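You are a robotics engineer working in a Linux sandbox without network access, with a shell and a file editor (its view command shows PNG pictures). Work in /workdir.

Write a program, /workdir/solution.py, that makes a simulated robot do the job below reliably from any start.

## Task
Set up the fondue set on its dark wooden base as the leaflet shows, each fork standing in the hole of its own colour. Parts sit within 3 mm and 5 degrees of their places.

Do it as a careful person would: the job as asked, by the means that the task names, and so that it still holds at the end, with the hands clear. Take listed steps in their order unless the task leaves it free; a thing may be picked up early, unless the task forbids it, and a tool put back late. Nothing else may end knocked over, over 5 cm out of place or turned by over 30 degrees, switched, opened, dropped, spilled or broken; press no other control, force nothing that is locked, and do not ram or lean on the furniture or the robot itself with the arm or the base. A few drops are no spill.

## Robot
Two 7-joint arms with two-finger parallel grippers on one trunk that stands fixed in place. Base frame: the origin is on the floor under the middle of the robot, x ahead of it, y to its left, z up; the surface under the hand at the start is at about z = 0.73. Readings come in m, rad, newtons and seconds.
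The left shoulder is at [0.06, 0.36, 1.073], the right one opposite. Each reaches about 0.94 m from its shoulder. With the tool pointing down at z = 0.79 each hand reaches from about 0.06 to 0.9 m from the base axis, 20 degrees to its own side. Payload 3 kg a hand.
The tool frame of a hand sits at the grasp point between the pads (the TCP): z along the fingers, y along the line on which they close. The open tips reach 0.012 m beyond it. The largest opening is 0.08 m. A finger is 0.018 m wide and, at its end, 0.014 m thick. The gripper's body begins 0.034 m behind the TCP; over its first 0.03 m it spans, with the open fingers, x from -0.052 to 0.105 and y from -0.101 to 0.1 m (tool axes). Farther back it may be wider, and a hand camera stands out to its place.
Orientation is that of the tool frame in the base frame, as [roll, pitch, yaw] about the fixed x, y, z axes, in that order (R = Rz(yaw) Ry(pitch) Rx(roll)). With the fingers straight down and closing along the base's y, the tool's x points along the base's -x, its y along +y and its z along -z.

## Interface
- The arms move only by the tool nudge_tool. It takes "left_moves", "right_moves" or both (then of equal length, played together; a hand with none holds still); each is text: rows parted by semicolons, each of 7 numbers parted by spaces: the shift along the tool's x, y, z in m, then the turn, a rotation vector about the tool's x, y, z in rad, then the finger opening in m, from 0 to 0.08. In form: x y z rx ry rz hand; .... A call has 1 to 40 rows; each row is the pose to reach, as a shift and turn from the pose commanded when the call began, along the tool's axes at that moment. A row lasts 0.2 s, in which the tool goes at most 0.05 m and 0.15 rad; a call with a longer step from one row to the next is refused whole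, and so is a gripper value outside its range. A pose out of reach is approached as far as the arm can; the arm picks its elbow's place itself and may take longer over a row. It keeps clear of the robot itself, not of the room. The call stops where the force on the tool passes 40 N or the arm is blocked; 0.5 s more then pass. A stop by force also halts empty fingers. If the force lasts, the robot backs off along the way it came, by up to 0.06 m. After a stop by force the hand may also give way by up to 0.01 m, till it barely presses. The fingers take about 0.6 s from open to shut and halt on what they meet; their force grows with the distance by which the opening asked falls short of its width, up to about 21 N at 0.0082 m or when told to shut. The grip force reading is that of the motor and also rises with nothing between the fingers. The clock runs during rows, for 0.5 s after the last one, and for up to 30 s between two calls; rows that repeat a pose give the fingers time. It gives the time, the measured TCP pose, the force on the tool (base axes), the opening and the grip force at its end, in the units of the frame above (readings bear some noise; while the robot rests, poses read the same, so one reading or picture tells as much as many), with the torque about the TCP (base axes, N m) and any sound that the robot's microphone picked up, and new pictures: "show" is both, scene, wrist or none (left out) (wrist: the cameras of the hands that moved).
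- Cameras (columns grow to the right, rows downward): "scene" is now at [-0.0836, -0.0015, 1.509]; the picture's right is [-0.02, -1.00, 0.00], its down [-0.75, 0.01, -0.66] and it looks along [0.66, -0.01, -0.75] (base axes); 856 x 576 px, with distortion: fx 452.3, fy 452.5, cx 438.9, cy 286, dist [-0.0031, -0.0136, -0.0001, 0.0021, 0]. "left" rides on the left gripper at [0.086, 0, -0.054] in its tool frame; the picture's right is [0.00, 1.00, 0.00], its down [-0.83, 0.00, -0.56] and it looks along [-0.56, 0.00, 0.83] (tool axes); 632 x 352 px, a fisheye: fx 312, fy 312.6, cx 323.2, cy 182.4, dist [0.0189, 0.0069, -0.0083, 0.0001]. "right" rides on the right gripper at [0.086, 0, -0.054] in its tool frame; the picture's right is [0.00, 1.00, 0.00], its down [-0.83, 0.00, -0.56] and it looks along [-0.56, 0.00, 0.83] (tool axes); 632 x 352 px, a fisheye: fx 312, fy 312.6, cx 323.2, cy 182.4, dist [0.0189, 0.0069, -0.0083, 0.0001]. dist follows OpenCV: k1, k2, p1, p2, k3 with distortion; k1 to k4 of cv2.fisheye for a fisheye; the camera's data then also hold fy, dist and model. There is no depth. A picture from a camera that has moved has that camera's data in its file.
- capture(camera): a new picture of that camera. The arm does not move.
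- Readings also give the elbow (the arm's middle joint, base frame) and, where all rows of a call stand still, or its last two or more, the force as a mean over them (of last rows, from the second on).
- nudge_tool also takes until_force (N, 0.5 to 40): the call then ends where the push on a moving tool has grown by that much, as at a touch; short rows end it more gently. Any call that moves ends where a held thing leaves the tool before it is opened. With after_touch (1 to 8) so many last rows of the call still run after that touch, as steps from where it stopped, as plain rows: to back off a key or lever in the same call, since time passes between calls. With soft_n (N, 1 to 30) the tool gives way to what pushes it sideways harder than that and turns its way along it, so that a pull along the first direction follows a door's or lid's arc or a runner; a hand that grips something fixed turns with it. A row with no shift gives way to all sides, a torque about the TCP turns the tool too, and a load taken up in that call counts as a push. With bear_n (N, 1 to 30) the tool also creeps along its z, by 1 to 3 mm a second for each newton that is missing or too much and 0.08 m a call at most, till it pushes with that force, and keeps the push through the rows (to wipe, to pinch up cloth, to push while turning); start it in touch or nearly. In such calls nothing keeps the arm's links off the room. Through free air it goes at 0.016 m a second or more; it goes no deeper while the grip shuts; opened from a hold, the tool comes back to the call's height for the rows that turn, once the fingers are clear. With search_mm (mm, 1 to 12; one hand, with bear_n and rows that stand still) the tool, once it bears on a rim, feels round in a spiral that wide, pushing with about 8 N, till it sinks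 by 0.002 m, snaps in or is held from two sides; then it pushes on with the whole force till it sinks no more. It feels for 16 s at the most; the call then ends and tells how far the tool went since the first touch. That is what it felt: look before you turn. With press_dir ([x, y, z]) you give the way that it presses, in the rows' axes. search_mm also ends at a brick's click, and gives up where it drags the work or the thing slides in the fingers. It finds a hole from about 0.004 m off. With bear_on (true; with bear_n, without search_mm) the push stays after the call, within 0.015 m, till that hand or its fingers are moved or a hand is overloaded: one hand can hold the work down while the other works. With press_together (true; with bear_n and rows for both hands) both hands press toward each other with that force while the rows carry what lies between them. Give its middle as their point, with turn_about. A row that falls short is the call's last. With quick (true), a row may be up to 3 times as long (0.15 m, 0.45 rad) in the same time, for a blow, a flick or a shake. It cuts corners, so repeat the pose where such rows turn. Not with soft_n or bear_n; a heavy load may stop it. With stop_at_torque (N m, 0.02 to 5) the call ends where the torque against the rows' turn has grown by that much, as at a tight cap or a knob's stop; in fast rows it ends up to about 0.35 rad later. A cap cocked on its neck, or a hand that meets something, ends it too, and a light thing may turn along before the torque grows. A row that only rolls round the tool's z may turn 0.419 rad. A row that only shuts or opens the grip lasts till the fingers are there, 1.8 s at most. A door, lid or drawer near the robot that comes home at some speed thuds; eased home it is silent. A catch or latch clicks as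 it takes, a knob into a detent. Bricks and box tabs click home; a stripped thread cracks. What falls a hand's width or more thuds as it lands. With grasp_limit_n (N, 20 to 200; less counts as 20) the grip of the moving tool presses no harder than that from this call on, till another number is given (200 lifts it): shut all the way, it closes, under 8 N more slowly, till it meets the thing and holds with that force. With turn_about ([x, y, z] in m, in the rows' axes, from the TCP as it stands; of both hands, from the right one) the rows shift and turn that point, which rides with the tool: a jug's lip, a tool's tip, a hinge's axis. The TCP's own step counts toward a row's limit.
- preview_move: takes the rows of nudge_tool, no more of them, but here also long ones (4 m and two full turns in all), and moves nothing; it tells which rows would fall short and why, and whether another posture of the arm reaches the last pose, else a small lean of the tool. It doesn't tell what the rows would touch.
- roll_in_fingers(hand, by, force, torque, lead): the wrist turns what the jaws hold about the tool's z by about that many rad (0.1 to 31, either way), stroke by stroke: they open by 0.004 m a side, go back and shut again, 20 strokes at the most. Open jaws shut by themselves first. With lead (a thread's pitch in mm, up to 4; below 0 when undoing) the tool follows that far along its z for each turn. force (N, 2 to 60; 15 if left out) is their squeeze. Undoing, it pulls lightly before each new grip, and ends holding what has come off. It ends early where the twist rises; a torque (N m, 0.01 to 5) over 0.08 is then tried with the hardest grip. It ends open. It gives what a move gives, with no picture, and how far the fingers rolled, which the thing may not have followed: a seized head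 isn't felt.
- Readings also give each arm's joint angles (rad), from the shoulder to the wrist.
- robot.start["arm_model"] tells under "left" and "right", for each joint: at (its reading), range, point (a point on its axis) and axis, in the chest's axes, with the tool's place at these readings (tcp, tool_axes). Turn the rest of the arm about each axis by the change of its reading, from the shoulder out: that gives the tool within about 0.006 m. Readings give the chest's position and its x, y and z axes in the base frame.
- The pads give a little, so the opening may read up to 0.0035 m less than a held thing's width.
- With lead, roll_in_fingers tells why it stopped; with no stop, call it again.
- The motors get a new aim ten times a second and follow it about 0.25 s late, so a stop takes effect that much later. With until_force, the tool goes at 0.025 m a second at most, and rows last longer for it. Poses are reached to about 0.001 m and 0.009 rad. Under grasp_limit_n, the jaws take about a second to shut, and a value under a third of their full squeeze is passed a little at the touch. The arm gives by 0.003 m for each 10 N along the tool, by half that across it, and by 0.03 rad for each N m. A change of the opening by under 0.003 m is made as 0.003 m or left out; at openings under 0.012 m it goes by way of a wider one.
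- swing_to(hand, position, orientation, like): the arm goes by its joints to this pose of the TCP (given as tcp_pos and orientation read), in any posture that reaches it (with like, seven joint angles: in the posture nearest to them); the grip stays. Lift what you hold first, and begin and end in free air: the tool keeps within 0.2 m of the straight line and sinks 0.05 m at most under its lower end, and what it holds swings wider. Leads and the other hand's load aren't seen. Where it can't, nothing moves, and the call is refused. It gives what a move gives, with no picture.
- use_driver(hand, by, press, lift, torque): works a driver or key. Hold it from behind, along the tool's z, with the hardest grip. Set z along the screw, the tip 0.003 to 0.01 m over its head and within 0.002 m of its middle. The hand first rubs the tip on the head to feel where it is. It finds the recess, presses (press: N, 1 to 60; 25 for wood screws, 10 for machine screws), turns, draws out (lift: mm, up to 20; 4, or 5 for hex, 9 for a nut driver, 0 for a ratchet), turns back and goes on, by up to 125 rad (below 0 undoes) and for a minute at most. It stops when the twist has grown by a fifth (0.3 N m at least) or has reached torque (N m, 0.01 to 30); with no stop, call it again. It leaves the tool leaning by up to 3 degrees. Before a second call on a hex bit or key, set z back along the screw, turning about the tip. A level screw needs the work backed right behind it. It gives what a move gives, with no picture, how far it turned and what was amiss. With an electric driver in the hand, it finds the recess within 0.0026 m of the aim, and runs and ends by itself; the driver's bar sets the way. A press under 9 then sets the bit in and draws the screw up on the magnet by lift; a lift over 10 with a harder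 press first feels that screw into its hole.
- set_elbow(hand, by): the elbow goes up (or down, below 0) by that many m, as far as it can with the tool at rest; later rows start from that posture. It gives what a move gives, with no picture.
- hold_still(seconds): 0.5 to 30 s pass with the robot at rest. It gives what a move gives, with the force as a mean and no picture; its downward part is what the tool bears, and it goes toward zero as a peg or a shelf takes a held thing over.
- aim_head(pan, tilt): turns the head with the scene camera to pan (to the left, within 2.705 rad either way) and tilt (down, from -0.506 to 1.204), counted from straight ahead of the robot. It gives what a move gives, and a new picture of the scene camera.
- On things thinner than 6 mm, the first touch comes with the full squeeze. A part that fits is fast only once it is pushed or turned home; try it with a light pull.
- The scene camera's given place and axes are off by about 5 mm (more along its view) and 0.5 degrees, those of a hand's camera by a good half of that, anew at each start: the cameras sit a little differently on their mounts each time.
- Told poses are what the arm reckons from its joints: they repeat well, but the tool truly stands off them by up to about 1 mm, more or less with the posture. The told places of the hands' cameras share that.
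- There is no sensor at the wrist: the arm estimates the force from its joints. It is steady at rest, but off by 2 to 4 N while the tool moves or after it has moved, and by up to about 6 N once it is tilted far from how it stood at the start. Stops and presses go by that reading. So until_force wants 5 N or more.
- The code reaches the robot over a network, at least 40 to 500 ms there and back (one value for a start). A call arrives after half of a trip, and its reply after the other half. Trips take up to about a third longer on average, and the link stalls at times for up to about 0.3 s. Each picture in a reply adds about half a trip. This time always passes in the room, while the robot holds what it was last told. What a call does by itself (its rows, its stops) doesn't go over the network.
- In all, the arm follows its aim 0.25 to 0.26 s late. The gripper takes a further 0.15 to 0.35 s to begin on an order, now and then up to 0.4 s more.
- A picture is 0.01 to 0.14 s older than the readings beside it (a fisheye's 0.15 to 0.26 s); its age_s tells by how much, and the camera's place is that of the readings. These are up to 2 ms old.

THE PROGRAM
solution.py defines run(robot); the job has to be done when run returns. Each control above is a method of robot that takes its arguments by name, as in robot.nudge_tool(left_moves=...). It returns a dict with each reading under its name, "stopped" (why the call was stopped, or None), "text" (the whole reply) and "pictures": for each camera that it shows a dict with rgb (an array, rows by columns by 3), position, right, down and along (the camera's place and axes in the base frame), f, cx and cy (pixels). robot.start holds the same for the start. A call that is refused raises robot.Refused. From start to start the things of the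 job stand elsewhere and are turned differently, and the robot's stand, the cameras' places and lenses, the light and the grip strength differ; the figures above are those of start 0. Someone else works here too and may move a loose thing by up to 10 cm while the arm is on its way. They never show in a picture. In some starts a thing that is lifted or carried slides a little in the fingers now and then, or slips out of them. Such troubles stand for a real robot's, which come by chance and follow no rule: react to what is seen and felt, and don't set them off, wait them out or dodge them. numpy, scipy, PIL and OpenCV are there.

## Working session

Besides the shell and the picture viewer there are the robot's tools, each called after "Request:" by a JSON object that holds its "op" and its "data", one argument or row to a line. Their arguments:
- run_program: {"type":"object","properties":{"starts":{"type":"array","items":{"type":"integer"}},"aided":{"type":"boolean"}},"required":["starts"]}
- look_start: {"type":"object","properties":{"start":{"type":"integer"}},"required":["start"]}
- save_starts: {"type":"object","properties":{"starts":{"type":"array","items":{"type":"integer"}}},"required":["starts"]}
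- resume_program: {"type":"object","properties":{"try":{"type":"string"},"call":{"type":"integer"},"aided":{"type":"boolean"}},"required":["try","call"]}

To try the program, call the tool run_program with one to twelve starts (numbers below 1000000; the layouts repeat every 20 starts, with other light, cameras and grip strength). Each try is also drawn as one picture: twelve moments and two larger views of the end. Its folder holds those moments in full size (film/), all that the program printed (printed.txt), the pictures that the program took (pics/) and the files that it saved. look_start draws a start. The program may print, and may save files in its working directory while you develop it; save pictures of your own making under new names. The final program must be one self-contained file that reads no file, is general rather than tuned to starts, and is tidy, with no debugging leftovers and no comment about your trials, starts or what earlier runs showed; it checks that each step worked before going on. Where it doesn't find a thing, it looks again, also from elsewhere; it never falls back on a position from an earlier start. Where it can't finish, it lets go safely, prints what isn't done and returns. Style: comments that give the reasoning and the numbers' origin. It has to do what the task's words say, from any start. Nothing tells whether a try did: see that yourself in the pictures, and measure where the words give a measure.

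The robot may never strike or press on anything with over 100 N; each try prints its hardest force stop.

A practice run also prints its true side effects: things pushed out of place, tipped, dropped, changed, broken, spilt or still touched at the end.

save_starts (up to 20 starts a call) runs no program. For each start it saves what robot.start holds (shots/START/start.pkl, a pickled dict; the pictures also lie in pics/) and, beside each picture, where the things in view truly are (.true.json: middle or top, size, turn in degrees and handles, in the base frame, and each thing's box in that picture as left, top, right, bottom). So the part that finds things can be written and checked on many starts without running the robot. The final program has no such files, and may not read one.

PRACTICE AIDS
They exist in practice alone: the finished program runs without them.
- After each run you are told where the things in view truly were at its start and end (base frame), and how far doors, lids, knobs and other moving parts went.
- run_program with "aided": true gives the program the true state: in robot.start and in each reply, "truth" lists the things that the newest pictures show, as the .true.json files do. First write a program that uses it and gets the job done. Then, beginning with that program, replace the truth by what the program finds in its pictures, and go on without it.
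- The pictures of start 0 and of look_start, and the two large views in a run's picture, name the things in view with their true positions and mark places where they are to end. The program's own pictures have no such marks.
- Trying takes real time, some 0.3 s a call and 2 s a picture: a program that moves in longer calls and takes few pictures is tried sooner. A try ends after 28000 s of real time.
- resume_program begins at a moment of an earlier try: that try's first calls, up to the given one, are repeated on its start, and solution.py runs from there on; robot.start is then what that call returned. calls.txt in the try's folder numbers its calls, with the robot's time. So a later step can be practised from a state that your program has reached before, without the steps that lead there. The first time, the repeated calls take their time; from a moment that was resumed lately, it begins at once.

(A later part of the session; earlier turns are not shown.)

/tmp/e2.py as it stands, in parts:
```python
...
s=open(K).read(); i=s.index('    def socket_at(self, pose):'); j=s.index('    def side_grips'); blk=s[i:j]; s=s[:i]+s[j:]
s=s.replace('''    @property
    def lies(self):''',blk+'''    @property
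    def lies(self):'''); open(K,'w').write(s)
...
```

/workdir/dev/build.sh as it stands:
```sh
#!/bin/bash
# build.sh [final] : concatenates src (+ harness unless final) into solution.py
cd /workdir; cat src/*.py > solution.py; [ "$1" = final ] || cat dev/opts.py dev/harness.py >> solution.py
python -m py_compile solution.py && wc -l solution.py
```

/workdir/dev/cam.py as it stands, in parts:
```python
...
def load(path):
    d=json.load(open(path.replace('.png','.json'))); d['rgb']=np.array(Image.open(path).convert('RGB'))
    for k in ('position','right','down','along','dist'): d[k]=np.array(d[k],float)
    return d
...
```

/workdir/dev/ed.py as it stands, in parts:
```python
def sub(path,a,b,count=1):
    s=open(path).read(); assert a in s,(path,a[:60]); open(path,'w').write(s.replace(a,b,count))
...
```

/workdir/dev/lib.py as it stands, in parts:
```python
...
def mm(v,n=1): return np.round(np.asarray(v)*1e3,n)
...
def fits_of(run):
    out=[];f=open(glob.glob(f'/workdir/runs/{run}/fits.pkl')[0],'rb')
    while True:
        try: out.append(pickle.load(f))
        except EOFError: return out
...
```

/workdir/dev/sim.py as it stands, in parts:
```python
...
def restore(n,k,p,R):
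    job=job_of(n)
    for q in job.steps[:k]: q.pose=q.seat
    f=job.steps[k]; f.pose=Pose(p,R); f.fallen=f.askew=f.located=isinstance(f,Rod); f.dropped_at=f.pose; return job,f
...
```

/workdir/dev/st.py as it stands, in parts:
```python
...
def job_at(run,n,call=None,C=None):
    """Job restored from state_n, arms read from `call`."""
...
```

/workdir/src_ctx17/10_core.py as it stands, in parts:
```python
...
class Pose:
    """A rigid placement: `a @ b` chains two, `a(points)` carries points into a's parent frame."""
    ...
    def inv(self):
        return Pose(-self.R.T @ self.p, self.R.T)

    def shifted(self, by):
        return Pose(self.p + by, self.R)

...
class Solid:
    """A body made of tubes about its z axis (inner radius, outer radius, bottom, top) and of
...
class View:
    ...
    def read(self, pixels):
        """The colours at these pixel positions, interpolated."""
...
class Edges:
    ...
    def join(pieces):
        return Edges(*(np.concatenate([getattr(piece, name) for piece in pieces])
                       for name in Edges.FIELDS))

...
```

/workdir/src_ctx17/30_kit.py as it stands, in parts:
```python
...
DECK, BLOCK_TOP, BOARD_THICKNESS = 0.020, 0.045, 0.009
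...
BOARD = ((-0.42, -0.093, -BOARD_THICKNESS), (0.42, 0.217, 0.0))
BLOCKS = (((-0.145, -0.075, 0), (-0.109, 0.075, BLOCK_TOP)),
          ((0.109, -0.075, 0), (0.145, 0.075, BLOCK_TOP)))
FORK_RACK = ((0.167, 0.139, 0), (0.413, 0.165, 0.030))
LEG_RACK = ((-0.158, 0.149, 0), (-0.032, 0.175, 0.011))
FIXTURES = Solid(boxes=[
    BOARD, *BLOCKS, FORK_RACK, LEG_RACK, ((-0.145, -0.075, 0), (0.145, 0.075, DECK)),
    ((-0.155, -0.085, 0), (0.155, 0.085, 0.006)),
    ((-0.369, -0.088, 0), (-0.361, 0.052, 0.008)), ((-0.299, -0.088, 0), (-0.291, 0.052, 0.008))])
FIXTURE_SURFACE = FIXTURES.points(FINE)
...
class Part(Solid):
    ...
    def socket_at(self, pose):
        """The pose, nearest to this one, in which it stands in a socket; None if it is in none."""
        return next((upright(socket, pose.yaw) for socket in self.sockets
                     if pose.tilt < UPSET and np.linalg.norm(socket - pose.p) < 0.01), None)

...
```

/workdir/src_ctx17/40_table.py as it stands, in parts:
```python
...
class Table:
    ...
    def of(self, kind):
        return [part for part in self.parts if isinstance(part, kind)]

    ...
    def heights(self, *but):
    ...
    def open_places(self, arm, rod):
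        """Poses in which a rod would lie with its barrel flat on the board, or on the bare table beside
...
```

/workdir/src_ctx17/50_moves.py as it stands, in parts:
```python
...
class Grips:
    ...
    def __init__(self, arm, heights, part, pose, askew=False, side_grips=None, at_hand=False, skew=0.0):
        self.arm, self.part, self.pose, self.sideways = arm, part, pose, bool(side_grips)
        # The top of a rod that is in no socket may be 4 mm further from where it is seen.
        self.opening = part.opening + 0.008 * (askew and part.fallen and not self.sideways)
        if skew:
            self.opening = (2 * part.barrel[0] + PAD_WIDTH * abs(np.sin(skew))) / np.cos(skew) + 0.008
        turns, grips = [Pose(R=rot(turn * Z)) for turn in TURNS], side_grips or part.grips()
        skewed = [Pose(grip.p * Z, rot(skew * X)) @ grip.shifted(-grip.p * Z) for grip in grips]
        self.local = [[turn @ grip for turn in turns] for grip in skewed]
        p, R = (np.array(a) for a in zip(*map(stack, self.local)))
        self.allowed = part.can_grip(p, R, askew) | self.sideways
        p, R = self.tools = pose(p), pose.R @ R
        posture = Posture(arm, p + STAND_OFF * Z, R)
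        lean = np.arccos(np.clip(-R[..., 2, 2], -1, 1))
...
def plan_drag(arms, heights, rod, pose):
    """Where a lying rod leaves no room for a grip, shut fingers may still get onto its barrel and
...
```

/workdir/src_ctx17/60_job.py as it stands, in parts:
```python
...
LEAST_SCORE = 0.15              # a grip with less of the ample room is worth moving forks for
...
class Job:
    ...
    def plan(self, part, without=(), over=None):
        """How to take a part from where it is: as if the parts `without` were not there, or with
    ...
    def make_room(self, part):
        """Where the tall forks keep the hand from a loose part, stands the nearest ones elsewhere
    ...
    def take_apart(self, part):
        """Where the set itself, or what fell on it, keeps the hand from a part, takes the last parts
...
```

View /tmp/a.png

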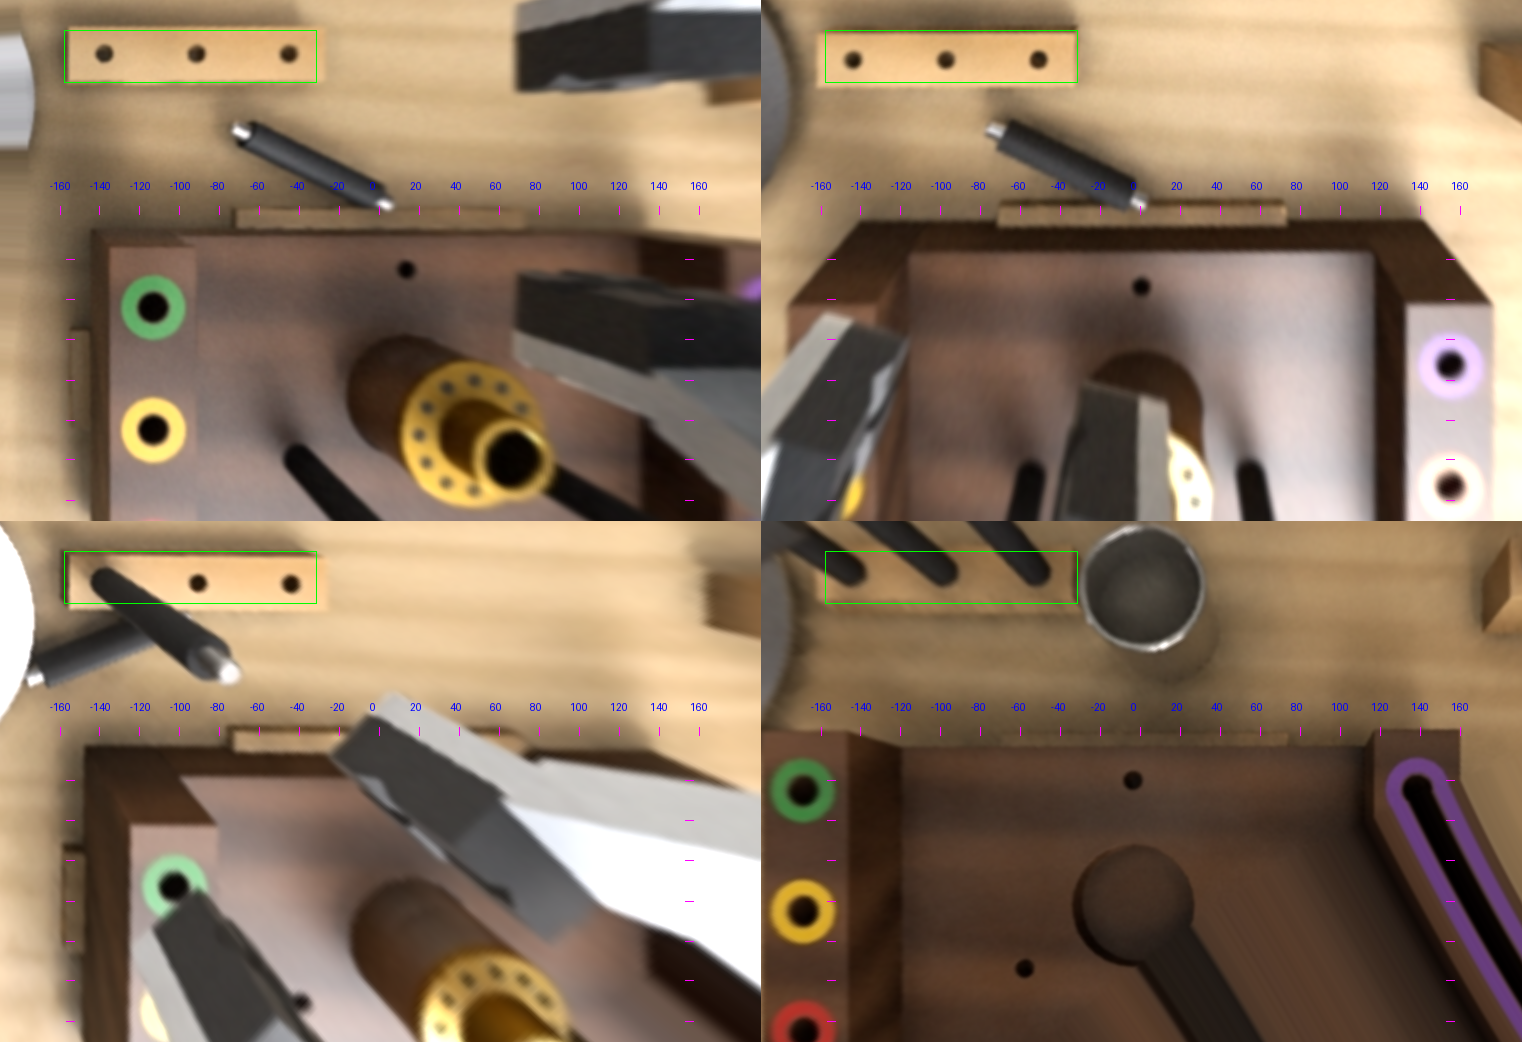

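```bash
cd /workdir; sed -n 215,407p src/40_table.py
```

```text
        return np.max(np.maximum(BOARD[0][:2] - local, local - BOARD[1][:2]), -1)

    def note_clutter(self, view):
        """Clear edges round the board that no known thing explains are taken as the rims of
        other things, up to 45 mm high. The wood's grain stays under the threshold."""
        level = self.base.p[2] - BOARD_THICKNESS
        floor = HeightMap.places(level)
        outside = self.beyond_board(level)
        bare = (outside > 0) & (outside < 0.25)
        bare[bare] = view.behind(self.screens()).sees(floor[bare])
        bare = cv2.erode(bare.astype(np.uint8), np.ones((9, 9))) > 0
        rims = floor[bare & (np.sum(np.abs(slopes(view, floor)) ** 2, -1) > 0.5)]
        sight = view.pose.p - rims
        self.clutter = self.base.inv()(np.concatenate(
            [rims + z * sight / sight[:, 2:] for z in (0.015, 0.03, 0.045)]))

    def is_free(self, part, pose):
        """Whether the middle of a part at this pose would be outside all that is known."""
        middle = pose(part.middle)
        bodies = [(Pose(), (*BLOCKS[1][1][:2], DECK)),
                  (self.leaflet, (LEAFLET_HALF, LEAFLET_DEPTH, LEAFLET_HEIGHT))]
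        bodies += [(other.pose @ Pose(other.middle), other.middle + 0.7 * other.radius * (X + Y))
                   for other in self.standing(part) if not other.lost]
        return not any(np.all(np.abs(body.inv()(middle)) < half) for body, half in bodies)

    def vacant(self, part):
        """The poses in which a rod could stand in a socket that no other part takes up."""
        return [Pose(socket) for socket in part.sockets
                if all(np.linalg.norm(other.pose.p - socket) > 0.01 for other in self.standing(part))]

    def open_places(self, arm, rod):
        """Poses in which a rod would lie with its barrel flat on the board, or on the bare table beside
        it, and have room for a hand over either end: the best two for each way that it can point."""
        def room(points, yaw):
            turns = np.tile([[tool_turn(yaw)], [tool_turn(yaw + np.pi)]], (1, len(points), 1, 1))
            return arm.score(heights, np.array([points + 0.012 * Z] * 2), turns).max(0)

        heights, stations, places = self.heights(rod), np.arange(0, rod.height, 0.01), []
        spots = self.base(grid((0.4, 0.02), (0.25, 0.02), (0, 1)).reshape(-1, 3) + np.mean(BOARD, 0))
        spots[:, 2] = heights.heights[heights.cells(spots)] + rod.barrel[0]
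        for yaw in self.base.yaw + np.arange(4) * np.pi / 2:
            spines = spots[:, None] + np.outer(stations, heading(yaw))
            ground = heights.heights[heights.cells(spines[:, stations < rod.barrel[2]])]
            spines = spines[(np.ptp(ground, axis=1) < 0.001) & (ground[:, 0] < self.base.p[2] + 0.001)
                            & (heights.gap(spines, 0.02) > 0) & (heights.clutter.gap(spines, 0.04) > 0)]
            feet, scores = spines[:, 0], np.minimum(room(spines[:, 2], yaw), room(spines[:, -1], yaw))
            # The board is the surer ground, and a short way the safer.
            merits = scores + 30 * feet[:, 2] - np.linalg.norm(feet - self.base(rod.pose.p), axis=1)
            for _ in range(2):
                if np.any(scores > 0.6):
                    foot = feet[np.argmax(np.where(scores > 0.6, merits, -np.inf))]
                    places.append(Pose(foot, rot(yaw * Z) @ rot(np.pi / 2 * Y)))
                    scores[np.linalg.norm(feet - foot, axis=1) < 0.15] = 0
        return places

    def way_out(self, arm, rod):
        """The least shift along the ground that draws a rod, just gripped, from under other parts
        and has room for the hand; none if there is no such shift."""
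        heights, roofs, pose = self.heights(), HeightMap(0), arm.pose @ rod.in_hand
        for part in self.of((Ring, Pot, Collar)):
            roofs.add(self.base(part.pose(part.surface)))
        ways = []
        for end in (1, -1):
            shifts = np.outer(np.arange(0, 0.16, 0.005), end * unit(pose.axis * (1, 1, 0))) + 0.003 * Z
            turns = np.tile(arm.pose.R, (len(shifts), 1, 1))
            room = arm.score(heights, arm.pose.p + shifts, turns, arm.width)
            out = roofs.gap(pose(rod.skin) + shifts[:, None], 0.005) > -0.005
            ways += list(shifts[np.logical_and.accumulate(room > 0) & out])
        return min(ways, key=np.linalg.norm, default=0 * Z)

    def measure_rod(self, view, rod, pose):
        # A rod that is in a socket is nearer to its middle than an earlier look can tell.
        socket = rod.socket_at(pose)
        if socket:
            return search([view], rod.outline, Guess(self.base @ socket, IN_SOCKET))
        pose, on_end = self.base @ pose, pose.tilt < UPSET
        if rod.located and not rod.lost:
            return fit_rod(view, rod, pose, LOCATED)
        rests = resting(self.heights(*self.of(Rod)), rod, pose(rod.barrel_middle),
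                        Z if on_end else pose.axis, view.pose.p)
        rested = max(rests, key=lambda rest: rest.axis @ pose.axis, default=pose)
        return fit_rod(view, rod, rested, ON_END if on_end else LYING)

    def locate(self, rod, first, second):
        """Fits a fallen rod to the view in which it was last measured and to one more at once;
        tells whether both bear the fit out."""
        views, pose = [view.behind(self.screens(rod)) for view in (first, second)], self.base @ rod.pose
        planes = unit([np.cross(pose.axis, view.pose.p - pose.p) for view in views])
        if abs(planes[0] @ planes[1]) < np.cos(np.radians(15)):
            starts = (pose, triangulate(views, rod, pose))
            guesses = [one_sided(rod, start, first.pose.p) for start in starts]
        else:
            # Two views in one plane with it tell no more of its distance than how it can rest did.
            guesses = [Guess(pose, LOCATED, pose @ Pose(rod.barrel_middle))]
        fit = max((search(views, rod.outline, guess) for guess in guesses), key=lambda fit: fit.merit)
        self.note(rod, fit)
        rod.located = rod.shows(views[0], fit) and all(
            rate(view, rod.outline, fit.pose).support > 0.45 for view in views)
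        rod.lost = not rod.located
        return rod.located

    def measure(self, view, part, pose):
        """The fit of a part near a pose in the base's frame, or None if it isn't seen there."""
        view = view.behind(self.screens(part))
        if isinstance(part, Rod):
            fit = self.measure_rod(view, part, pose)
            # Many things look like a fork's handle, so a lost one must show its steel too.
            needed = 0.4 * (part.lost and not part.socket_at(self.base.inv() @ fit.pose))
        else:
            fit = fit_round(view, part, self.base @ pose, pose is part.pose and part.misfit < 1)
            # The head camera's word on the turn is only a first guess; a hand's must be sure.
            needed = 0.6 if view.arm else 0.0
        if part.period and needed:
            found, in_sight = part.marks_found(view, fit.pose)
            if found < needed * max(in_sight, 16):
                return None
        return fit if part.shows(view, fit) else None

    def note(self, part, fit):
        """Takes a part's pose from a fit, or counts it as lost if there is none."""
        part.located &= not part.lost
        part.lost = fit is None
        if fit:
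            part.pose = self.base.inv() @ fit.pose
            part.fallen = isinstance(part, Rod) and not part.socket_at(part.pose)
        part.askew |= part.fallen
        return not part.lost

    def within_sight(self, view, level):
        """The cells at which things are sought: round the board and, for a hand camera, up to 0.5 m
        from it, where a fork's handle is 6 pixels wide."""
        distance = np.linalg.norm(HeightMap.places(level) - view.pose.p, axis=-1)
        return (self.beyond_board(level) < 0.35) & (distance < (0.5 if view.arm else np.inf))

    def round_guesses(self, view, part):
        """Poses in which a part stands on the board or the table and has round edges in the picture."""
        level = self.base.p[2] + part.stands_at
        scores = roundness(view, part.circles, HeightMap.places(level)) * self.within_sight(view, level)
        return [upright(cell_place(cell, level)) for cell in peaks(scores, 8)]

    def dropped_guesses(self, view, part):
        """The same within 0.1 m of where a part was dropped. There it may have landed on anything,
        and at a tilt, so planes of all heights and slopes are tried."""
        floor, drop, guesses = self.heights(part), self.base(part.dropped_at.p), []
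        window = grid(*[(0.1 + part.radius, HeightMap.CELL)] * 2, (0, 1))[:, :, 0]
        top = floor.heights[floor.cells(drop + window)].max()
        for tilt in np.radians(np.arange(0, 49, 12)):
            levels = np.arange(floor.level, top + 0.008, 0.015) + part.radius * np.sin(tilt) / 2
            for turn in np.linspace(0, 2 * np.pi, int(30 * np.sin(tilt)) + 1, endpoint=False):
                R = rot(tilt * heading(turn))
                for level in levels:
                    places = Pose((*drop[:2], level), R)(window)
                    scores = roundness(view, part.circles, places, R[:, 2])
                    guesses += [(scores[cell], Pose(places[cell], R)) for cell in peaks(scores, 2)]
        resting = [(score, pose) for score, pose in guesses if abs(floor.gap(pose(part.skin))) < 0.015]
        return [pose for _, pose in sorted(resting, key=lambda guess: -guess[0])[:10]]

    def rod_guesses(self, view, rod):
        """Poses in which a fallen rod, lying or on end, would look like a bar in the picture."""
        level, eye = self.base.p[2] + rod.barrel[0], view.pose.p
        floor, guesses = self.heights(*self.of(Rod)), []
        for place, way in bars(view, rod, level, self.within_sight(view, level)):
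            # A leg's ends are alike. A rod that stands on end points away from under the camera.
            on_end = abs(unit(np.cross(way, eye - place))[2]) < 0.15
            for way in [way, -way][:1 + bool(rod.period)] + [Z] * int(on_end):
                guesses += resting(floor, rod, place, way, eye)
        view = view.behind(self.screens(rod))
        return [pose for pose in guesses if view.sees(pose(rod.patch_points)).any()]

    def find(self, view, part, decoys=()):
        """Searches the whole picture for a part, except at the places of things that have already
        passed for it; notes its pose and tells if it is there."""
        if part.pose and not part.fallen:
            part.missed_at = [part.pose]
        guesses = (self.rod_guesses if isinstance(part, Rod) else self.round_guesses)(view, part)
        if part.circles and part.dropped_at:
            guesses += self.dropped_guesses(view, part)
        poses = [self.base.inv() @ guess for guess in guesses] + self.vacant(part)
        fits = [self.measure(view, part, pose) for pose in [part.pose, *poses]
                if pose and self.is_free(part, pose)]
        twins = [(twin, (self.base @ twin.pose).inv()) for twin in self.standing(part)
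                 if type(twin) is type(part) and not twin.lost]

        def is_new(fit):
            # What lies in line with another part of its kind is that part, seen at a wrong depth.
            beyond = 2 * fit.pose(part.patch_points.mean(0)) - view.pose.p
            return (self.is_free(part, self.base.inv() @ fit.pose)
                    and not any(twin.hides(local([beyond]), local(view.pose.p)) for twin, local in twins)
                    and all(np.linalg.norm(fit.pose(part.middle) - decoy) > 0.03 for decoy in decoys))

        fits = [fit for fit in fits if fit and is_new(fit)]
        best = max(fits, key=lambda fit: fit.support * np.sqrt(fit.in_view), default=None)
        return self.note(part, best)
```

```bash
cd /workdir; cat dev/ed.py; cat dev/t_drag.py; cat dev/t_undo.py | head -40; head -30 dev/t_plan.py; cat dev/st.py
```

```text
def sub(path,a,b,count=1):
    s=open(path).read(); assert a in s,(path,a[:60]); open(path,'w').write(s.replace(a,b,count))
def cut(path,a,b,new):
    s=open(path).read(); i=s.index(a); j=s.index(b,i) if b else len(s); open(path,'w').write(s[:i]+new+s[j:])
C,S,K,T,M,J=['/workdir/src/%s.py'%n for n in ('10_core','20_space','30_kit','40_table','50_moves','60_job')]
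exec(open('/workdir/dev/sim.py').read())
L=[c for a in args for c in pickle.load(open(a,'rb')) if c[2]=='none']
for i,(n,k,kind,p,R) in enumerate(L):
    job,f=restore(n,k,p,R); T=job.table; t0=time.time(); pl=job.plan(f); out=['%s %s %s'%(f.name,mm(f.pose.p,0),mm(f.pose(f.height*Z),0))]
    if pl.score>0: continue
    t1=time.time(); d=plan_drag(job.arms,T.heights(f),f,T.base@f.pose); t2=time.time()
    if d:
        f.pose=f.pose.shifted(d[2]@T.base.R); pl=job.plan(f); out.append('DRAG %s %s %s -> %.2f'%(d[0].side,'pad' if abs(d[1].R[2,1])<.01 else 'EDGE',mm(d[2]@T.base.R,0),pl.score))
    else:
        def stand(q,place):
            seat,q.seat=q.seat,place; pl=job.plan(q); out.append('%s:%.2f'%(q.name[:2],pl.score)); q.pose=place; q.seat=seat
        job.stand=stand; out.append('apart %s'%job.take_apart(f))
    print(i,n,k,' '.join(out),'%.0fs'%(t2-t1),flush=True)
exec(open('/workdir/dev/sim.py').read())
L=[c for c in pickle.load(open(args[0],'rb')) if c[2]=='none']
for i,(n,k,kind,p,R) in enumerate(L):
    job,f=restore(n,k,p,R); T=job.table; out=[]; t0=time.time(); pl=job.plan(f); out.append('plain %.2f o%.0f %s'%(pl.score,pl.opening*1e3,mm((T.base.inv()@pl.target)(f.middle),0) if pl.score>0 else '')); t1=time.time()
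    def nxt(q,pl):
        if pl.score>0 and pl.sideways and not pl.to_hand_over:
            q.pose=T.base.inv()@pl.target; p2=job.plan(q); out.append('then %.2f %s'%(p2.score,'H' if p2.to_hand_over else 'LAY'))
    nxt(f,pl)
    def stand(q,place):
        seat,q.seat=q.seat,place; pl=job.plan(q); out.append('%s:%.2f'%(q.name[:2],pl.score)); nxt(q,pl); q.pose=place; q.seat=seat
    job.stand=stand
    if pl.score<=0: job.take_apart(f)
    print(i,n,k,' '.join(out),'%.0f %.0fs'%(t1-t0,time.time()-t1),flush=True)
exec(open('/workdir/dev/lib.py').read())
def world(n):
    B=true_base(n); T=Table(B,B@upright([-.2,.327,-.009],np.pi))
    for t in true_things(n):
        k=NAMES.get(t['name'])
        if k and k.circles:
            R=rot(np.radians(t['yaw'])*Z)
            if t['tilt']>3: R=rot(B.R[:,0]*np.radians(t['tilt'])*(-1 if B.inv()(t['centre'])[1]>0.1 else 1))@R
            T.parts.append(type(k)(B.inv()@Pose(np.array(t['centre'])-R[:,2]*k.height/2,R)))
    T.parts+=[Leg(Pose(p)) for p in LEG_SLOTS]+[Fork(Pose(p)) for p in FORK_SLOTS]
    return T
def job_of(n):
    job=Job(FakeRobot(start_of(n))); T=job.table=world(n); job.steps=[]
    for k,z in ((Cup,.0097),(Crown,.0395),(Leg,0),(Ring,.0894),(Pot,.093),(Collar,.1645)):
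        for p,h in zip(T.of(k),LEG_HOLES[::-1]): p.seat=Pose(z*Z if z else h-.008*Z); job.steps.append(p)
    F=T.of(Fork)
    for f,h in (((4,2),(1,1),(5,0),(0,5),(3,4),(2,3)) if n!=4 else ((5,0),(1,1),(4,2),(2,3),(3,4),(0,5))): F[f].seat=Pose(FORK_HOLES[h]-.035*Z); job.steps.append(F[f])
    for p in job.steps: p.home=p.pose
    return job
if __name__=='__main__':
  for n in eval(sys.argv[1]):
    job=job_of(n); T=job.table; out=[]; t0=time.time()
    for part in job.steps:
        for again in range(3):
            pl=job.plan(part)
            if pl.score<=0: out.append(part.name+' NONE'); part.pose=part.seat; break
            part.pose=T.base.inv()@pl.target; done=np.linalg.norm(part.pose.p-part.seat.p)<.001
            out.append('%s%s%s%.1f'%(part.name[:2],'' if done else '*',pl.arm.side[0].upper(),pl.score))
            if done: break
    print(n,' '.join(out),'%.0fs'%(time.time()-t0),flush=True)
exec(open('/workdir/dev/lib.py').read())
def _zp(p): return None if p is None else Pose(*p)
def job_at(run,n,call=None,C=None):
    """Job restored from state_n, arms read from `call`."""
    C=C or calls_of(run); s=Job(FakeRobot(C[0][2]))
    d=pickle.load(open(f'/workdir/runs/{run}/state_%03d.pkl'%n,'rb')); T=s.table=Table(_zp(d['base']),Pose()); T.leaflet=_zp(d['leaflet']); T.clutter=d['clutter']; s.head_error=_zp(d['head'])
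    k=call or n; s.head_cast,s.arms[0].cast,s.arms[1].cast=d.get('casts',np.ones((3,3)))
    while 'left_tcp_pos' not in C[k][2]: k-=1
    for a,(m,o) in zip(s.arms,d['arms']): a.mount_error=_zp(m); a.opening=o; a.take_readings(C[k][2])
    T.parts=[globals()[q['kind']](_zp(q['pose'])) for q in d['parts']]
    for p,q in zip(T.parts,d['parts']): p.seat=_zp(q['seat']); p.tint=q['tint']; p.allowed=q['allowed']; p.lost=q['lost']; p.fallen=q['fallen']; p.askew=q.get('askew',False); p.rests_on=[T.parts[i] for i in q['rests']]
    s.steps=[T.parts[i] for i in d['steps']]
    return s,C
def draw_map(T,H,paths=(),out='/tmp/a.png',rods=()):
    h=H.heights[120:400,180:620]; im=cv2.applyColorMap(np.clip((h-.72)/.3*255,0,255).astype(np.uint8),cv2.COLORMAP_VIRIDIS); im=cv2.resize(im,None,fx=2,fy=2,interpolation=cv2.INTER_NEAREST)
    px=lambda p:np.int32(np.column_stack([(p[:,1]+1)/.0025-180,p[:,0]/.0025-120])*2)
    for p,c in zip(paths,[(0,0,255),(255,255,255),(0,255,255),(255,0,255),(0,128,255),(255,255,0)]*9): cv2.polylines(im,[px(np.array(p))],False,c,1,cv2.LINE_AA)
    for p in rods: cv2.polylines(im,[px(np.array(p))],False,(0,0,255),2,cv2.LINE_AA); cv2.circle(im,tuple(map(int,px(np.array(p))[0])),4,(255,255,255),-1)
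    im=im[::-1,::-1]
    if out: cv2.imwrite(out,im)
    return im
```

```bash
cd /workdir; cat > dev/t_chain.py <<'EOF'
# Offline: which chain of actions would recover each simulated resting pose (ideal execution).
exec(open('/workdir/dev/sim.py').read())
def chain(job,f):
    T=job.table; out=[]; t0=time.time()
    def stand(q,place):
        seat,q.seat=q.seat,place
        if q is f: chain_(q)
        else: out.append('%s:%.2f'%(q.name[:2],job.plan(q).score))
        q.pose=place; q.seat=seat; q.fallen=False
    job.stand=stand
    def chain_(f):
        for it in range(7):
            pl=job.plan(f)
            if pl.score<LEAST_SCORE and job.make_room(f): out.append('ROOM'); continue
            if pl.score<=0:
                d=f.lies and f.drags<3 and plan_drag(job.arms,T.heights(f),f,T.base@f.pose)
                if d:
                    f.drags+=1; f.pose=f.pose.shifted(d[2]@T.base.R); out.append('DRAG%s'%mm(d[2]@T.base.R,0)); continue
                if job.take_apart(f): out.append('APART'); return True
                out.append('NONE'); return False
            if pl.sideways and not pl.to_hand_over:
                out.append('lay%.2f/%.0f'%(pl.score,pl.opening*1e3)); f.pose=T.base.inv()@pl.target; continue
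            out.append(('hand' if pl.sideways else 'direct')+'%.2f'%pl.score); return True
        out.append('NONE'); return False
    chain_(f)
    return ' '.join(out)+' %.0fs'%(time.time()-t0)
if 'go' in args:
    L=pickle.load(open('/workdir/dev/pool_%s.pkl'%args[0],'rb'))
    for i in eval(args[1]):
        if i>=len(L): break
        n,k,kind,p,R=L[i]; job,f=restore(n,k,p,R); s='%3d n%-2d k%-2d %s %s'%(i,n,k,mm(f.pose.p,0),mm(f.pose(f.height*Z),0))
        if f.socket_at(f.pose): print(s,'socket',flush=True); continue
        print(s,chain(job,f),flush=True)
EOF
python - <<'EOF'
exec(open('/workdir/dev/ed.py').read())
sub(K,'''FIXTURES = Solid(boxes=[
    BOARD, *BLOCKS, FORK_RACK, LEG_RACK, ((-0.145, -0.075, 0), (0.145, 0.075, DECK)),
    ((-0.155, -0.085, 0), (0.155, 0.085, 0.006)),
    ((-0.369, -0.088, 0), (-0.361, 0.052, 0.008)), ((-0.299, -0.088, 0), (-0.291, 0.052, 0.008))])''',
'''BATTENS = (((-0.073, -0.085, 0), (0.073, 0.085, 0.006)), ((-0.155, -0.038, 0), (0.155, 0.038, 0.006)))
RAILS = (((-0.369, -0.088, 0), (-0.361, 0.052, 0.008)), ((-0.299, -0.088, 0), (-0.291, 0.052, 0.008)))
FIXTURES = Solid(boxes=[BOARD, ((-0.145, -0.075, 0), (0.145, 0.075, DECK)), *BLOCKS, *BATTENS, *RAILS,
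                        FORK_RACK, LEG_RACK])''')
sub(M,'''        if skew:
            self.opening = (2''','''        if self.sideways:
            self.opening = (2''')
EOF
dev/build.sh; head -12 dev/lib.py
(timeout 3000 python dev/t_chain.py leg "range(0,120,2)" go > /tmp/c0.txt 2>&1 &) ; (timeout 3000 python dev/t_chain.py leg "range(1,120,2)" go > /tmp/c1.txt 2>&1 &); sleep 240; cat /tmp/c0.txt /tmp/c1.txt | sort -n
```

```text
2800 solution.py
import pickle,sys,glob,json,time
from PIL import Image,ImageDraw
for f in sorted(glob.glob('/workdir/src/*.py')): exec(compile(open(f).read(),f,'exec'))
CUP,CROWN,LEG,RING,POT,COLLAR,FORK=Cup(),Crown(),Leg(),Ring(),Pot(),Collar(),Fork()
np.set_printoptions(suppress=True,linewidth=200)
def mm(v,n=1): return np.round(np.asarray(v)*1e3,n)
def matched(v,outline,pose,reach=2):
    e,n,_=edges_in_sight(v,outline,pose); P=v.project(pose(e.points)); f,w=match_edges(v,P,n,e.contrast,reach); return e,P,n,f,w
def overlay(v,items,size=600,pad=12,box=None):
    M=[matched(v,o,p) for o,p in items]; U=np.concatenate([m[1] for m in M]) if M else []
    if box is None:
        lo,hi=(U.min(0)-pad,U.max(0)+pad) if len(U) else (np.zeros(2),np.array(v.rgb.shape[1::-1])); c=(lo+hi)/2; h=(hi-lo).max()/2; box=[int(c[0]-h),int(c[1]-h),int(c[0]-h)+int(2*h),int(c[1]-h)+int(2*h)]
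  0 n6  k4  [-48. 145.   7.] [ 35. 116.   7.] hand0.30 1s
  1 n12 k2  [ 42. 109.  27.] [57. 24. 27.] hand1.00 1s
  2 n15 k4  [-44. 142.   7.] [ 42. 133.   7.] hand0.33 1s
  3 n19 k2  [ 11. 140.   7.] [ 94. 114.   7.] hand0.41 1s
  4 n15 k3  [-252. -254.   -2.] [-183. -307.   -2.] NONE 14s
  5 n0  k3  [-73.  84.  10.] [-20. 153.   7.] lay0.74/42 hand1.00 4s
  6 n6  k3  [-61.  27.  27.] [-39. -57.  27.] lay0.40/30 hand0.87 3s
  7 n11 k2  [ 38. 166.   7.] [ 98. 104.   7.] hand0.67 1s
  8 n8  k3  [-51. -31.  20.] [-51. -31. 107.] socket
  9 n8  k2  [61. 56. 23.] [ 8.  9. 74.] hand1.00 1s
 10 n13 k2  [ -7. 157.   7.] [ 66. 110.   7.] hand0.33 1s
 11 n18 k4  [ 2. 56. 27.] [77. 12. 27.] DRAG[-52.  30.   0.] hand0.47 17s
 12 n1  k3  [-61.   0.  27.] [-55. -87.  27.] lay0.67/30 hand1.00 3s
 13 n12 k3  [-77.  83.  10.] [-78. 170.  21.] hand0.77 1s
 14 n15 k2  [71. 21. 27.] [ 92. -64.  27.] hand0.33 1s
 15 n15 k3  [-64. -10.  27.] [-72. -96.  27.] hand0.43 1s
 16 n11 k4  [-36. 144.   7.] [ 48. 122.   7.] hand0.33 1s
 17 n0  k2  [ 283. -357.   -2.] [ 211. -406.   -2.] NONE 14s
 18 n14 k4  [-87. 125.   7.] [ -2. 107.   7.] lay0.33/23 hand1.00 4s
 19 n19 k4  [-90. 130.   7.] [ -4. 125.   7.] lay0.23/23 hand1.00 4s
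 20 n19 k4  [-119.  147.    5.] [-87.  70.  29.] hand0.33 1s
 21 n6  k4  [-36. 108.  27.] [-19.  23.  27.] hand0.82 1s
 22 n11 k4  [127. 489.  -2.] [207. 455.  -2.] hand1.00 1s
 23 n3  k3  [-82. 109.  27.] [-86.  22.  27.] hand0.67 1s
 24 n0  k4  [ 3. 54. 27.] [ 62. -11.  27.] DRAG[-34.  37.   0.] hand0.83 17s
 25 n0  k2  [35. 66. 25.] [110.  29.  49.] hand0.99 1s
 26 n7  k4  [130. 205.   7.] [165. 125.   7.] hand0.33 1s
 27 n0  k3  [-84. 109.  27.] [-89.  22.  27.] hand0.67 1s
 28 n14 k3  [-70.  52.  27.] [-67. -35.  27.] hand0.60 1s
 29 n4  k2  [130. 191.   7.] [172. 114.   7.] hand0.28 1s
 30 n3  k2  [53. 51. 27.] [ 63. -36.  27.] hand0.67 1s
 31 n8  k3  [-59.  80.  10.] [-22. 158.  17.] hand0.51 1s
 32 n17 k4  [-113.  147.    5.] [-65.  76.  23.] hand0.33 1s
 33 n6  k3  [-93. 145.   4.] [-92.  63.  32.] hand0.54 1s
 34 n18 k2  [ 59. 153.   5.] [91. 74. 24.] hand0.65 1s
 35 n12 k3  [-292. -381.   -2.] [-219. -428.   -2.] NONE 14s
 36 n2  k3  [-63.  29.  27.] [-49. -57.  27.] hand0.22 1s
 37 n15 k3  [-92. 135.   4.] [-103.   55.   36.] lay1.00/23 hand1.00 4s
 38 n5  k2  [  9. 145.   7.] [79. 93.  7.] hand0.33 1s
 39 n9  k4  [-41. 110.  27.] [-23.  25.  27.] hand1.00 1s
 40 n5  k2  [ 70. 139.   4.] [106.  64.  32.] hand0.33 1s
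 41 n10 k3  [-82. 116.   7.] [ -2. 152.   7.] lay0.33/30 hand1.00 4s
 42 n0  k2  [62. 34. 27.] [ 91. -48.  27.] hand0.36 1s
 43 n1  k3  [-92. 151.  15.] [-85.  65.  29.] hand1.00 1s
 44 n4  k3  [-92. 145.   4.] [-90.  62.  32.] hand0.67 1s
 45 n5  k2  [ 261. -356.   -2.] [ 187. -402.   -2.] NONE 14s
 46 n7  k3  [-92. 121.   3.] [-103.   45.   45.] lay0.84/23 hand0.68 4s
 47 n19 k3  [-95. 120.   3.] [-102.   44.   46.] lay1.00/23 hand1.00 3s
 48 n9  k3  [-58. -15.  27.] [ -48. -101.   27.] hand0.33 1s
 49 n14 k3  [-94. 145.   4.] [-95.  63.  32.] hand0.67 1s
 50 n16 k2  [ -3. 151.   7.] [-85. 123.   7.] lay0.33/23 hand1.00 3s
 51 n18 k2  [ 72. 137.   4.] [105.  62.  33.] hand0.33 1s
 52 n10 k2  [108. 202.   7.] [165. 136.   7.] hand0.67 1s
 53 n0  k2  [61.  9. 27.] [ 64. -78.  27.] hand0.74 1s
 54 n19 k4  [ 8. 53. 27.] [90. 22. 27.] DRAG[-84.  32.   0.] hand0.67 19s
 55 n19 k2  [-29. 161.   7.] [ 58. 167.   7.] hand0.18 1s
 56 n16 k4  [ 7. 56. 27.] [92. 36. 27.] lay0.61/68 hand1.00 4s
 57 n1  k3  [-95. 114.  27.] [-88.  28.  27.] hand1.00 1s
 58 n6  k2  [ 75. 121.   3.] [105.  49.  42.] lay0.93/30 hand1.00 3s
 59 n7  k2  [63. 23. 27.] [ 93. -59.  27.] hand0.33 1s
 60 n13 k4  [-12.  70.  27.] [57. 17. 27.] lay0.14/30 hand0.67 13s
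 61 n4  k3  [-67.   2.  27.] [-83. -84.  27.] hand0.33 1s
 62 n8  k2  [ 14. 145.   4.] [26. 63. 32.] hand0.99 1s
 63 n3  k4  [ 98. 197.   7.] [132. 117.   7.] hand0.71 1s
 64 n6  k4  [-104.  139.    7.] [-18. 128.   7.] lay0.03/68 hand1.00 13s
 65 n2  k3  [-64. 147.   5.] [-31.  70.  29.] hand0.67 1s
 66 n8  k2  [67. 30. 27.] [ 38. -52.  27.] hand0.33 1s
 67 n18 k2  [ 37. 144.   7.] [122. 129.   7.] hand0.67 1s
 68 n16 k4  [-53. 144.   7.] [ 31. 121.   7.] hand0.33 1s
 69 n5  k4  [ 40. 330.  -2.] [123. 305.  -2.] hand0.34 1s
 70 n0  k3  [-106.  -65.   35.] [ -67. -131.   -6.] hand0.33 1s
 71 n10 k4  [-97. 134.   7.] [-10. 128.   7.] lay0.05/68 hand1.00 12s
 72 n0  k2  [ 71. 142.   5.] [106.  67.  31.] hand0.33 1s
 73 n12 k3  [-55. -19.  27.] [ -26. -102.   27.] lay1.00/30 hand1.00 4s
 74 n8  k3  [-54. -14.  27.] [-72. -99.  27.] lay0.67/30 hand1.00 3s
 75 n11 k3  [-56. -25.  27.] [ -30. -109.   27.] lay1.00/68 hand1.00 4s
 76 n4  k3  [-60.  12.  27.] [-55. -75.  27.] lay0.99/30 hand1.00 4s
 77 n4  k4  [ 78. 191.   7.] [115. 112.   7.] hand0.67 1s
 78 n18 k3  [-70.  42.  27.] [-60. -44.  27.] hand0.60 1s
 79 n9  k2  [ 71. 142.   5.] [106.  66.  31.] hand0.16 1s
 80 n15 k4  [-14.  69.  27.] [67. 39. 27.] lay0.33/23 hand0.67 4s
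 81 n2  k4  [-45. 145.   7.] [ 34. 109.   7.] hand0.67 1s
 82 n2  k2  [43. 59. 27.] [ 68. -25.  27.] hand0.33 1s
 83 n16 k4  [-6. 71. 27.] [80. 53. 27.] hand0.67 1s
 84 n6  k2  [62. 30. 27.] [ 76. -56.  27.] hand0.33 1s
 85 n19 k4  [-33. 145.   7.] [ 54. 139.   7.] hand0.33 1s
 86 n0  k3  [-54.  -1.  27.] [ -7. -74.  27.] DRAG[-22.  34.   0.] hand0.38 18s
 87 n9  k3  [-87. 122.   3.] [-89.  45.  44.] lay0.84/23 hand1.00 4s
 88 n10 k3  [-114.   88.    7.] [-50. 146.   7.] lay0.15/68 hand1.00 4s
 89 n15 k3  [-69.  86.   6.] [-51. 170.  23.] hand0.33 1s
 90 n18 k2  [105. 166.   7.] [128.  83.  10.] lay0.89/30 hand1.00 3s
 91 n9  k2  [ 285. -284.   -2.] [ 218. -340.   -2.] NONE 14s
 92 n19 k3  [-84. 109.  27.] [-87.  22.  27.] hand0.67 1s
 93 n11 k2  [ 40. 192.   7.] [100. 129.   7.] hand0.67 1s
 94 n12 k3  [-65. 113.  27.] [-49.  27.  27.] hand1.00 1s
 95 n7  k2  [44. 65. 27.] [ 84. -12.  27.] hand0.62 1s
 96 n15 k4  [135. 210.   7.] [163. 128.   7.] hand0.33 1s
 97 n6  k3  [-86. 138.   4.] [-74.  57.  35.] hand0.67 1s
 98 n7  k3  [-43. 147.   5.] [ 3. 75. 24.] hand0.33 1s
 99 n1  k4  [-53. 115.  27.] [-39.  29.  27.] hand1.00 1s
100 n14 k4  [-47. 142.   7.] [ 40. 135.   7.] hand0.24 1s
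101 n1  k2  [ 72. 151.   5.] [106.  73.  24.] hand0.25 1s
102 n8  k3  [-57. 147.   5.] [-14.  74.  24.] hand0.33 1s
103 n6  k4  [-73. 144.   7.] [ 11. 121.   7.] hand0.31 1s
104 n18 k2  [56. 39. 27.] [ 93. -39.  27.] hand0.33 1s
105 n4  k2  [ 46. 184.   7.] [112. 128.   7.] hand1.00 1s
106 n5  k4  [-59. 145.   7.] [ 23. 115.   7.] hand0.21 1s
107 n4  k4  [-41.  89.  -0.] [-41.  89.  87.] direct1.00 0s
108 n13 k3  [-66.  45.  27.] [-29. -33.  27.] hand0.65 1s
109 n16 k3  [-59.  33.  27.] [-21. -45.  27.] lay0.61/23 hand1.00 4s
110 n2  k2  [69.  4. 27.] [ 86. -81.  27.] lay0.33/23 hand1.00 3s
111 n4  k4  [ 9. 53. 27.] [72. -7. 27.] DRAG[-29.  28.   0.] hand0.73 18s
112 n4  k2  [64. 10. 27.] [ 96. -71.  27.] hand0.51 1s
113 n1  k4  [-83. 147.   7.] [-28.  80.  14.] lay1.00/23 hand1.00 4s
114 n17 k2  [107. -75.  24.] [  55. -139.   -5.] lay0.33/30 hand1.00 4s
115 n2  k3  [-61.  -2.  27.] [-50. -88.  27.] lay0.71/30 hand1.00 5s
116 n3  k3  [-59.  24.  27.] [-19. -53.  27.] lay0.26/23 hand0.68 5s
117 n14 k3  [-60. 141.   4.] [-31.  64.  32.] hand0.96 1s
118 n19 k4  [-16.  71.  27.] [67. 44. 27.] lay0.33/23 hand0.67 4s
119 n18 k3  [-64.  -8.  27.] [-61. -95.  27.] hand0.67 1s
```

```bash
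cd /workdir; cat > /tmp/t8.py <<'EOF'
exec(open('/workdir/dev/t_chain.py').read())
for run,n,call in (('038_start416',96,99),('038_start439',119,121),('038_start439',135,131)):
    s,C=job_at(run,n,call); T=s.table; F=fits_of(run)
    rod=[p for p in T.of(Leg) if p.fallen or p.lost][0]
    f=[f for f in F if f['call']==call and f['name']=='leg'][-1]; pose=Pose(*f['pose']); rod.pose=T.base.inv()@pose; rod.lost=False; rod.located=True; rod.fallen=rod.askew=True
    for p in s.steps: p.home=p.home or p.pose
    print(run,call,mm(rod.pose.p,0),mm(rod.pose(rod.height*Z),0),[ (type(p).__name__,mm(p.pose.p,0)) for p in T.of((Leg,Collar))],[len(T.open_places(a,rod)) for a in s.arms],chain(s,rod),flush=True)
EOF
timeout 400 python /tmp/t8.py; (timeout 3000 python dev/t_chain.py fork "range(0,160,2)" go > /tmp/c0.txt 2>&1 &) ; (timeout 3000 python dev/t_chain.py fork "range(1,160,2)" go > /tmp/c1.txt 2>&1 &); sleep 420; cat /tmp/c0.txt /tmp/c1.txt | sort -n | grep -v '\] \(hand\|direct\)[0-9.]* [0-9]*s$'; cat /tmp/c0.txt /tmp/c1.txt | wc -l
```

```text
038_start416 99 [-178.  113.    8.] [-97. 145.   7.] [('Leg', array([ 51., -30.,  12.])), ('Leg', array([-178.,  113.,    8.])), ('Leg', array([-140.,  163.,    3.])), ('Collar', array([-251.,  139.,   -0.]))] [0, 7] NONE 11s
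038_start439 121 [-95. 146.   6.] [-22.  99.   6.] [('Leg', array([ 51., -30.,  12.])), ('Leg', array([-52., -30.,  12.])), ('Leg', array([-95., 146.,   6.])), ('Collar', array([-249.,  140.,   -0.]))] [0, 7] hand0.26 1s
038_start439 131 [-75. 127.   6.] [ 3. 89.  6.] [('Leg', array([ 51., -29.,  12.])), ('Leg', array([-52., -30.,  12.])), ('Leg', array([-75., 127.,   6.])), ('Collar', array([-249.,  140.,   -0.]))] [0, 7] hand0.27 1s
  0 n15 k10 [-24. 188.   9.] [162. 133.   1.] lay0.11/18 hand1.00 20s
 19 n0  k10 [-97.  52.  32.] [ -92. -141.   17.] fo:0.67 fo:0.67 lay0.29/18 hand0.67 APART 39s
 29 n5  k13 [61. 48. 33.] [  79. -144.   16.] fo:1.00 fo:1.00 fo:0.87 fo:0.67 fo:0.67 co:1.00 po:1.00 lay0.33/18 hand1.00 APART 69s
 51 n15 k9  [-105.   -4.   47.] [ -42. -180.   -7.] fo:0.67 co:1.00 po:0.94 ri:1.00 lay0.67/18 hand1.00 APART 47s
 54 n19 k9  [ -3. 127.   9.] [-193.   86.    1.] lay0.04/18 hand0.67 22s
 59 n0  k8  [  1. 102.   9.] [-193.  106.    1.] lay0.02/18 hand0.67 19s
 60 n5  k8  [ 86. 228.  -3.] [-108.  221.   -5.] NONE 37s
 64 n11 k8  [-50. 125.   9.] [-237.   73.    1.] lay0.58/18 hand1.00 6s
 66 n6  k10 [111. 132.   9.] [-66. 212.   1.] lay0.67/60 hand1.00 6s
 68 n10 k9  [ 59. 181.   5.] [-107.   80.    7.] fo:0.67 ROOM lay0.33/37 hand1.00 14s
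 75 n5  k8  [-139.  105.   14.] [-211.  -75.    1.] lay0.26/18 hand0.67 6s
 95 n10 k13 [81. 51. 32.] [  44. -139.   17.] fo:1.00 fo:0.65 fo:0.67 fo:0.67 fo:0.67 co:1.00 po:0.35 ri:0.30 le:1.00 hand0.67 APART 57s
 96 n16 k12 [116.   2.  55.] [  -0. -141.   -5.] fo:1.00 fo:0.67 fo:0.67 fo:1.00 co:1.00 po:0.98 hand0.37 APART 45s
 97 n6  k9  [-71. 193.  11.] [-262.  227.   -1.] NONE 32s
 98 n3  k11 [117. -56.  55.] [  -6. -193.   -8.] fo:1.00 fo:0.67 fo:0.67 co:1.00 po:1.00 hand0.32 APART 45s
112 n12 k13 [62. 34. 38.] [  67. -158.   10.] fo:1.00 fo:1.00 fo:1.00 fo:0.67 fo:0.58 co:1.00 po:1.00 ri:1.00 hand0.67 APART 60s
135 n3  k8  [-76. 245.  36.] [-244.  154.    1.] lay0.33/18 hand0.88 6s
151 n5  k11 [141. -81.  12.] [  72. -261.   -8.] lay0.03/18 hand1.00 19s
135
```

```bash
cd /workdir; cat > /tmp/t9.py <<'EOF'
exec(open('/workdir/dev/t_chain.py').read())
run,n,call='038_start416',96,99
s,C=job_at(run,n,call); T=s.table; F=fits_of(run)
rod=[p for p in T.of(Leg) if p.fallen or p.lost][0]
f=[f for f in F if f['call']==call and f['name']=='leg'][-1]; pose=Pose(*f['pose']); rod.pose=T.base.inv()@pose; rod.lost=False; rod.located=True; rod.fallen=rod.askew=True
for p in s.steps: p.home=p.home or p.pose
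L=T.of(Leg)
for wo in ([L[2]],T.of(Collar),[L[2],*T.of(Collar)],T.of(Pot),T.of(Ring)):
    pl=s.plan(rod,wo); print([p.name for p in wo],pl.score,pl.to_hand_over,pl.arm.side,pl.opening)
L[2].pose=L[2].seat
print(chain(s,rod))
print(T.base.p,np.degrees(T.base.yaw),[(p.name,mm(p.pose.p,0)) for p in T.parts])
EOF
timeout 400 python /tmp/t9.py;  cat /tmp/c0.txt /tmp/c1.txt | sort -n | grep -v '\] \(hand\|direct\)[0-9.]* [0-9]*s$' | tail -5; cat /tmp/c0.txt /tmp/c1.txt | wc -l; grep -c socket /tmp/c0.txt /tmp/c1.txt; tail -2 /tmp/c0.txt /tmp/c1.txt
```

```text
['leg'] -2.9497957708746356 False left 0.038
['collar'] 0.33000001311302185 False right 0.022600000000000002
['leg', 'collar'] 0.33000001311302185 True right 0.022600000000000002
['pot'] -2.9497957708746356 False left 0.038
['ring'] -2.9497957708746356 False left 0.038
NONE 17s
[ 0.77696998 -0.04940224  0.73991558] 90.18648753358437 [('leg', array([ 51., -30.,  12.])), ('leg', array([-178.,  113.,    8.])), ('leg', array([ 0., 59., 12.])), ('fork', array([185., 154.,  -0.])), ('fork', array([227., 153.,  -0.])), ('fork', array([269., 155.,  -0.])), ('fork', array([311., 153.,  -0.])), ('fork', array([353., 155.,  -0.])), ('fork', array([395., 156.,  -0.])), ('crown', array([-2., -0., 40.])), ('ring', array([-329.,  -20.,    6.])), ('collar', array([-251.,  139.,   -0.])), ('pot', array([328., -41.,  -0.])), ('cup', array([-2.,  1.,  8.]))]
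114 n2  k12 [94. 27. 37.] [  25. -152.   11.] fo:1.00 fo:0.88 fo:0.67 fo:0.67 co:1.00 po:1.00 ri:1.00 lay0.33/26 hand1.00 APART 60s
124 n0  k8  [ 20. 179.  29.] [-164.  125.    1.] lay0.55/60 hand1.00 7s
135 n3  k8  [-76. 245.  36.] [-244.  154.    1.] lay0.33/18 hand0.88 6s
151 n5  k11 [141. -81.  12.] [  72. -261.   -8.] lay0.03/18 hand1.00 19s
157 n1  k12 [119.   6.  57.] [   7. -140.   -5.] fo:1.00 fo:0.95 fo:0.67 fo:0.67 co:1.00 po:0.67 hand0.51 APART 51s
145
/tmp/c0.txt:0
/tmp/c1.txt:0tail: option used in invalid context -- 2
```

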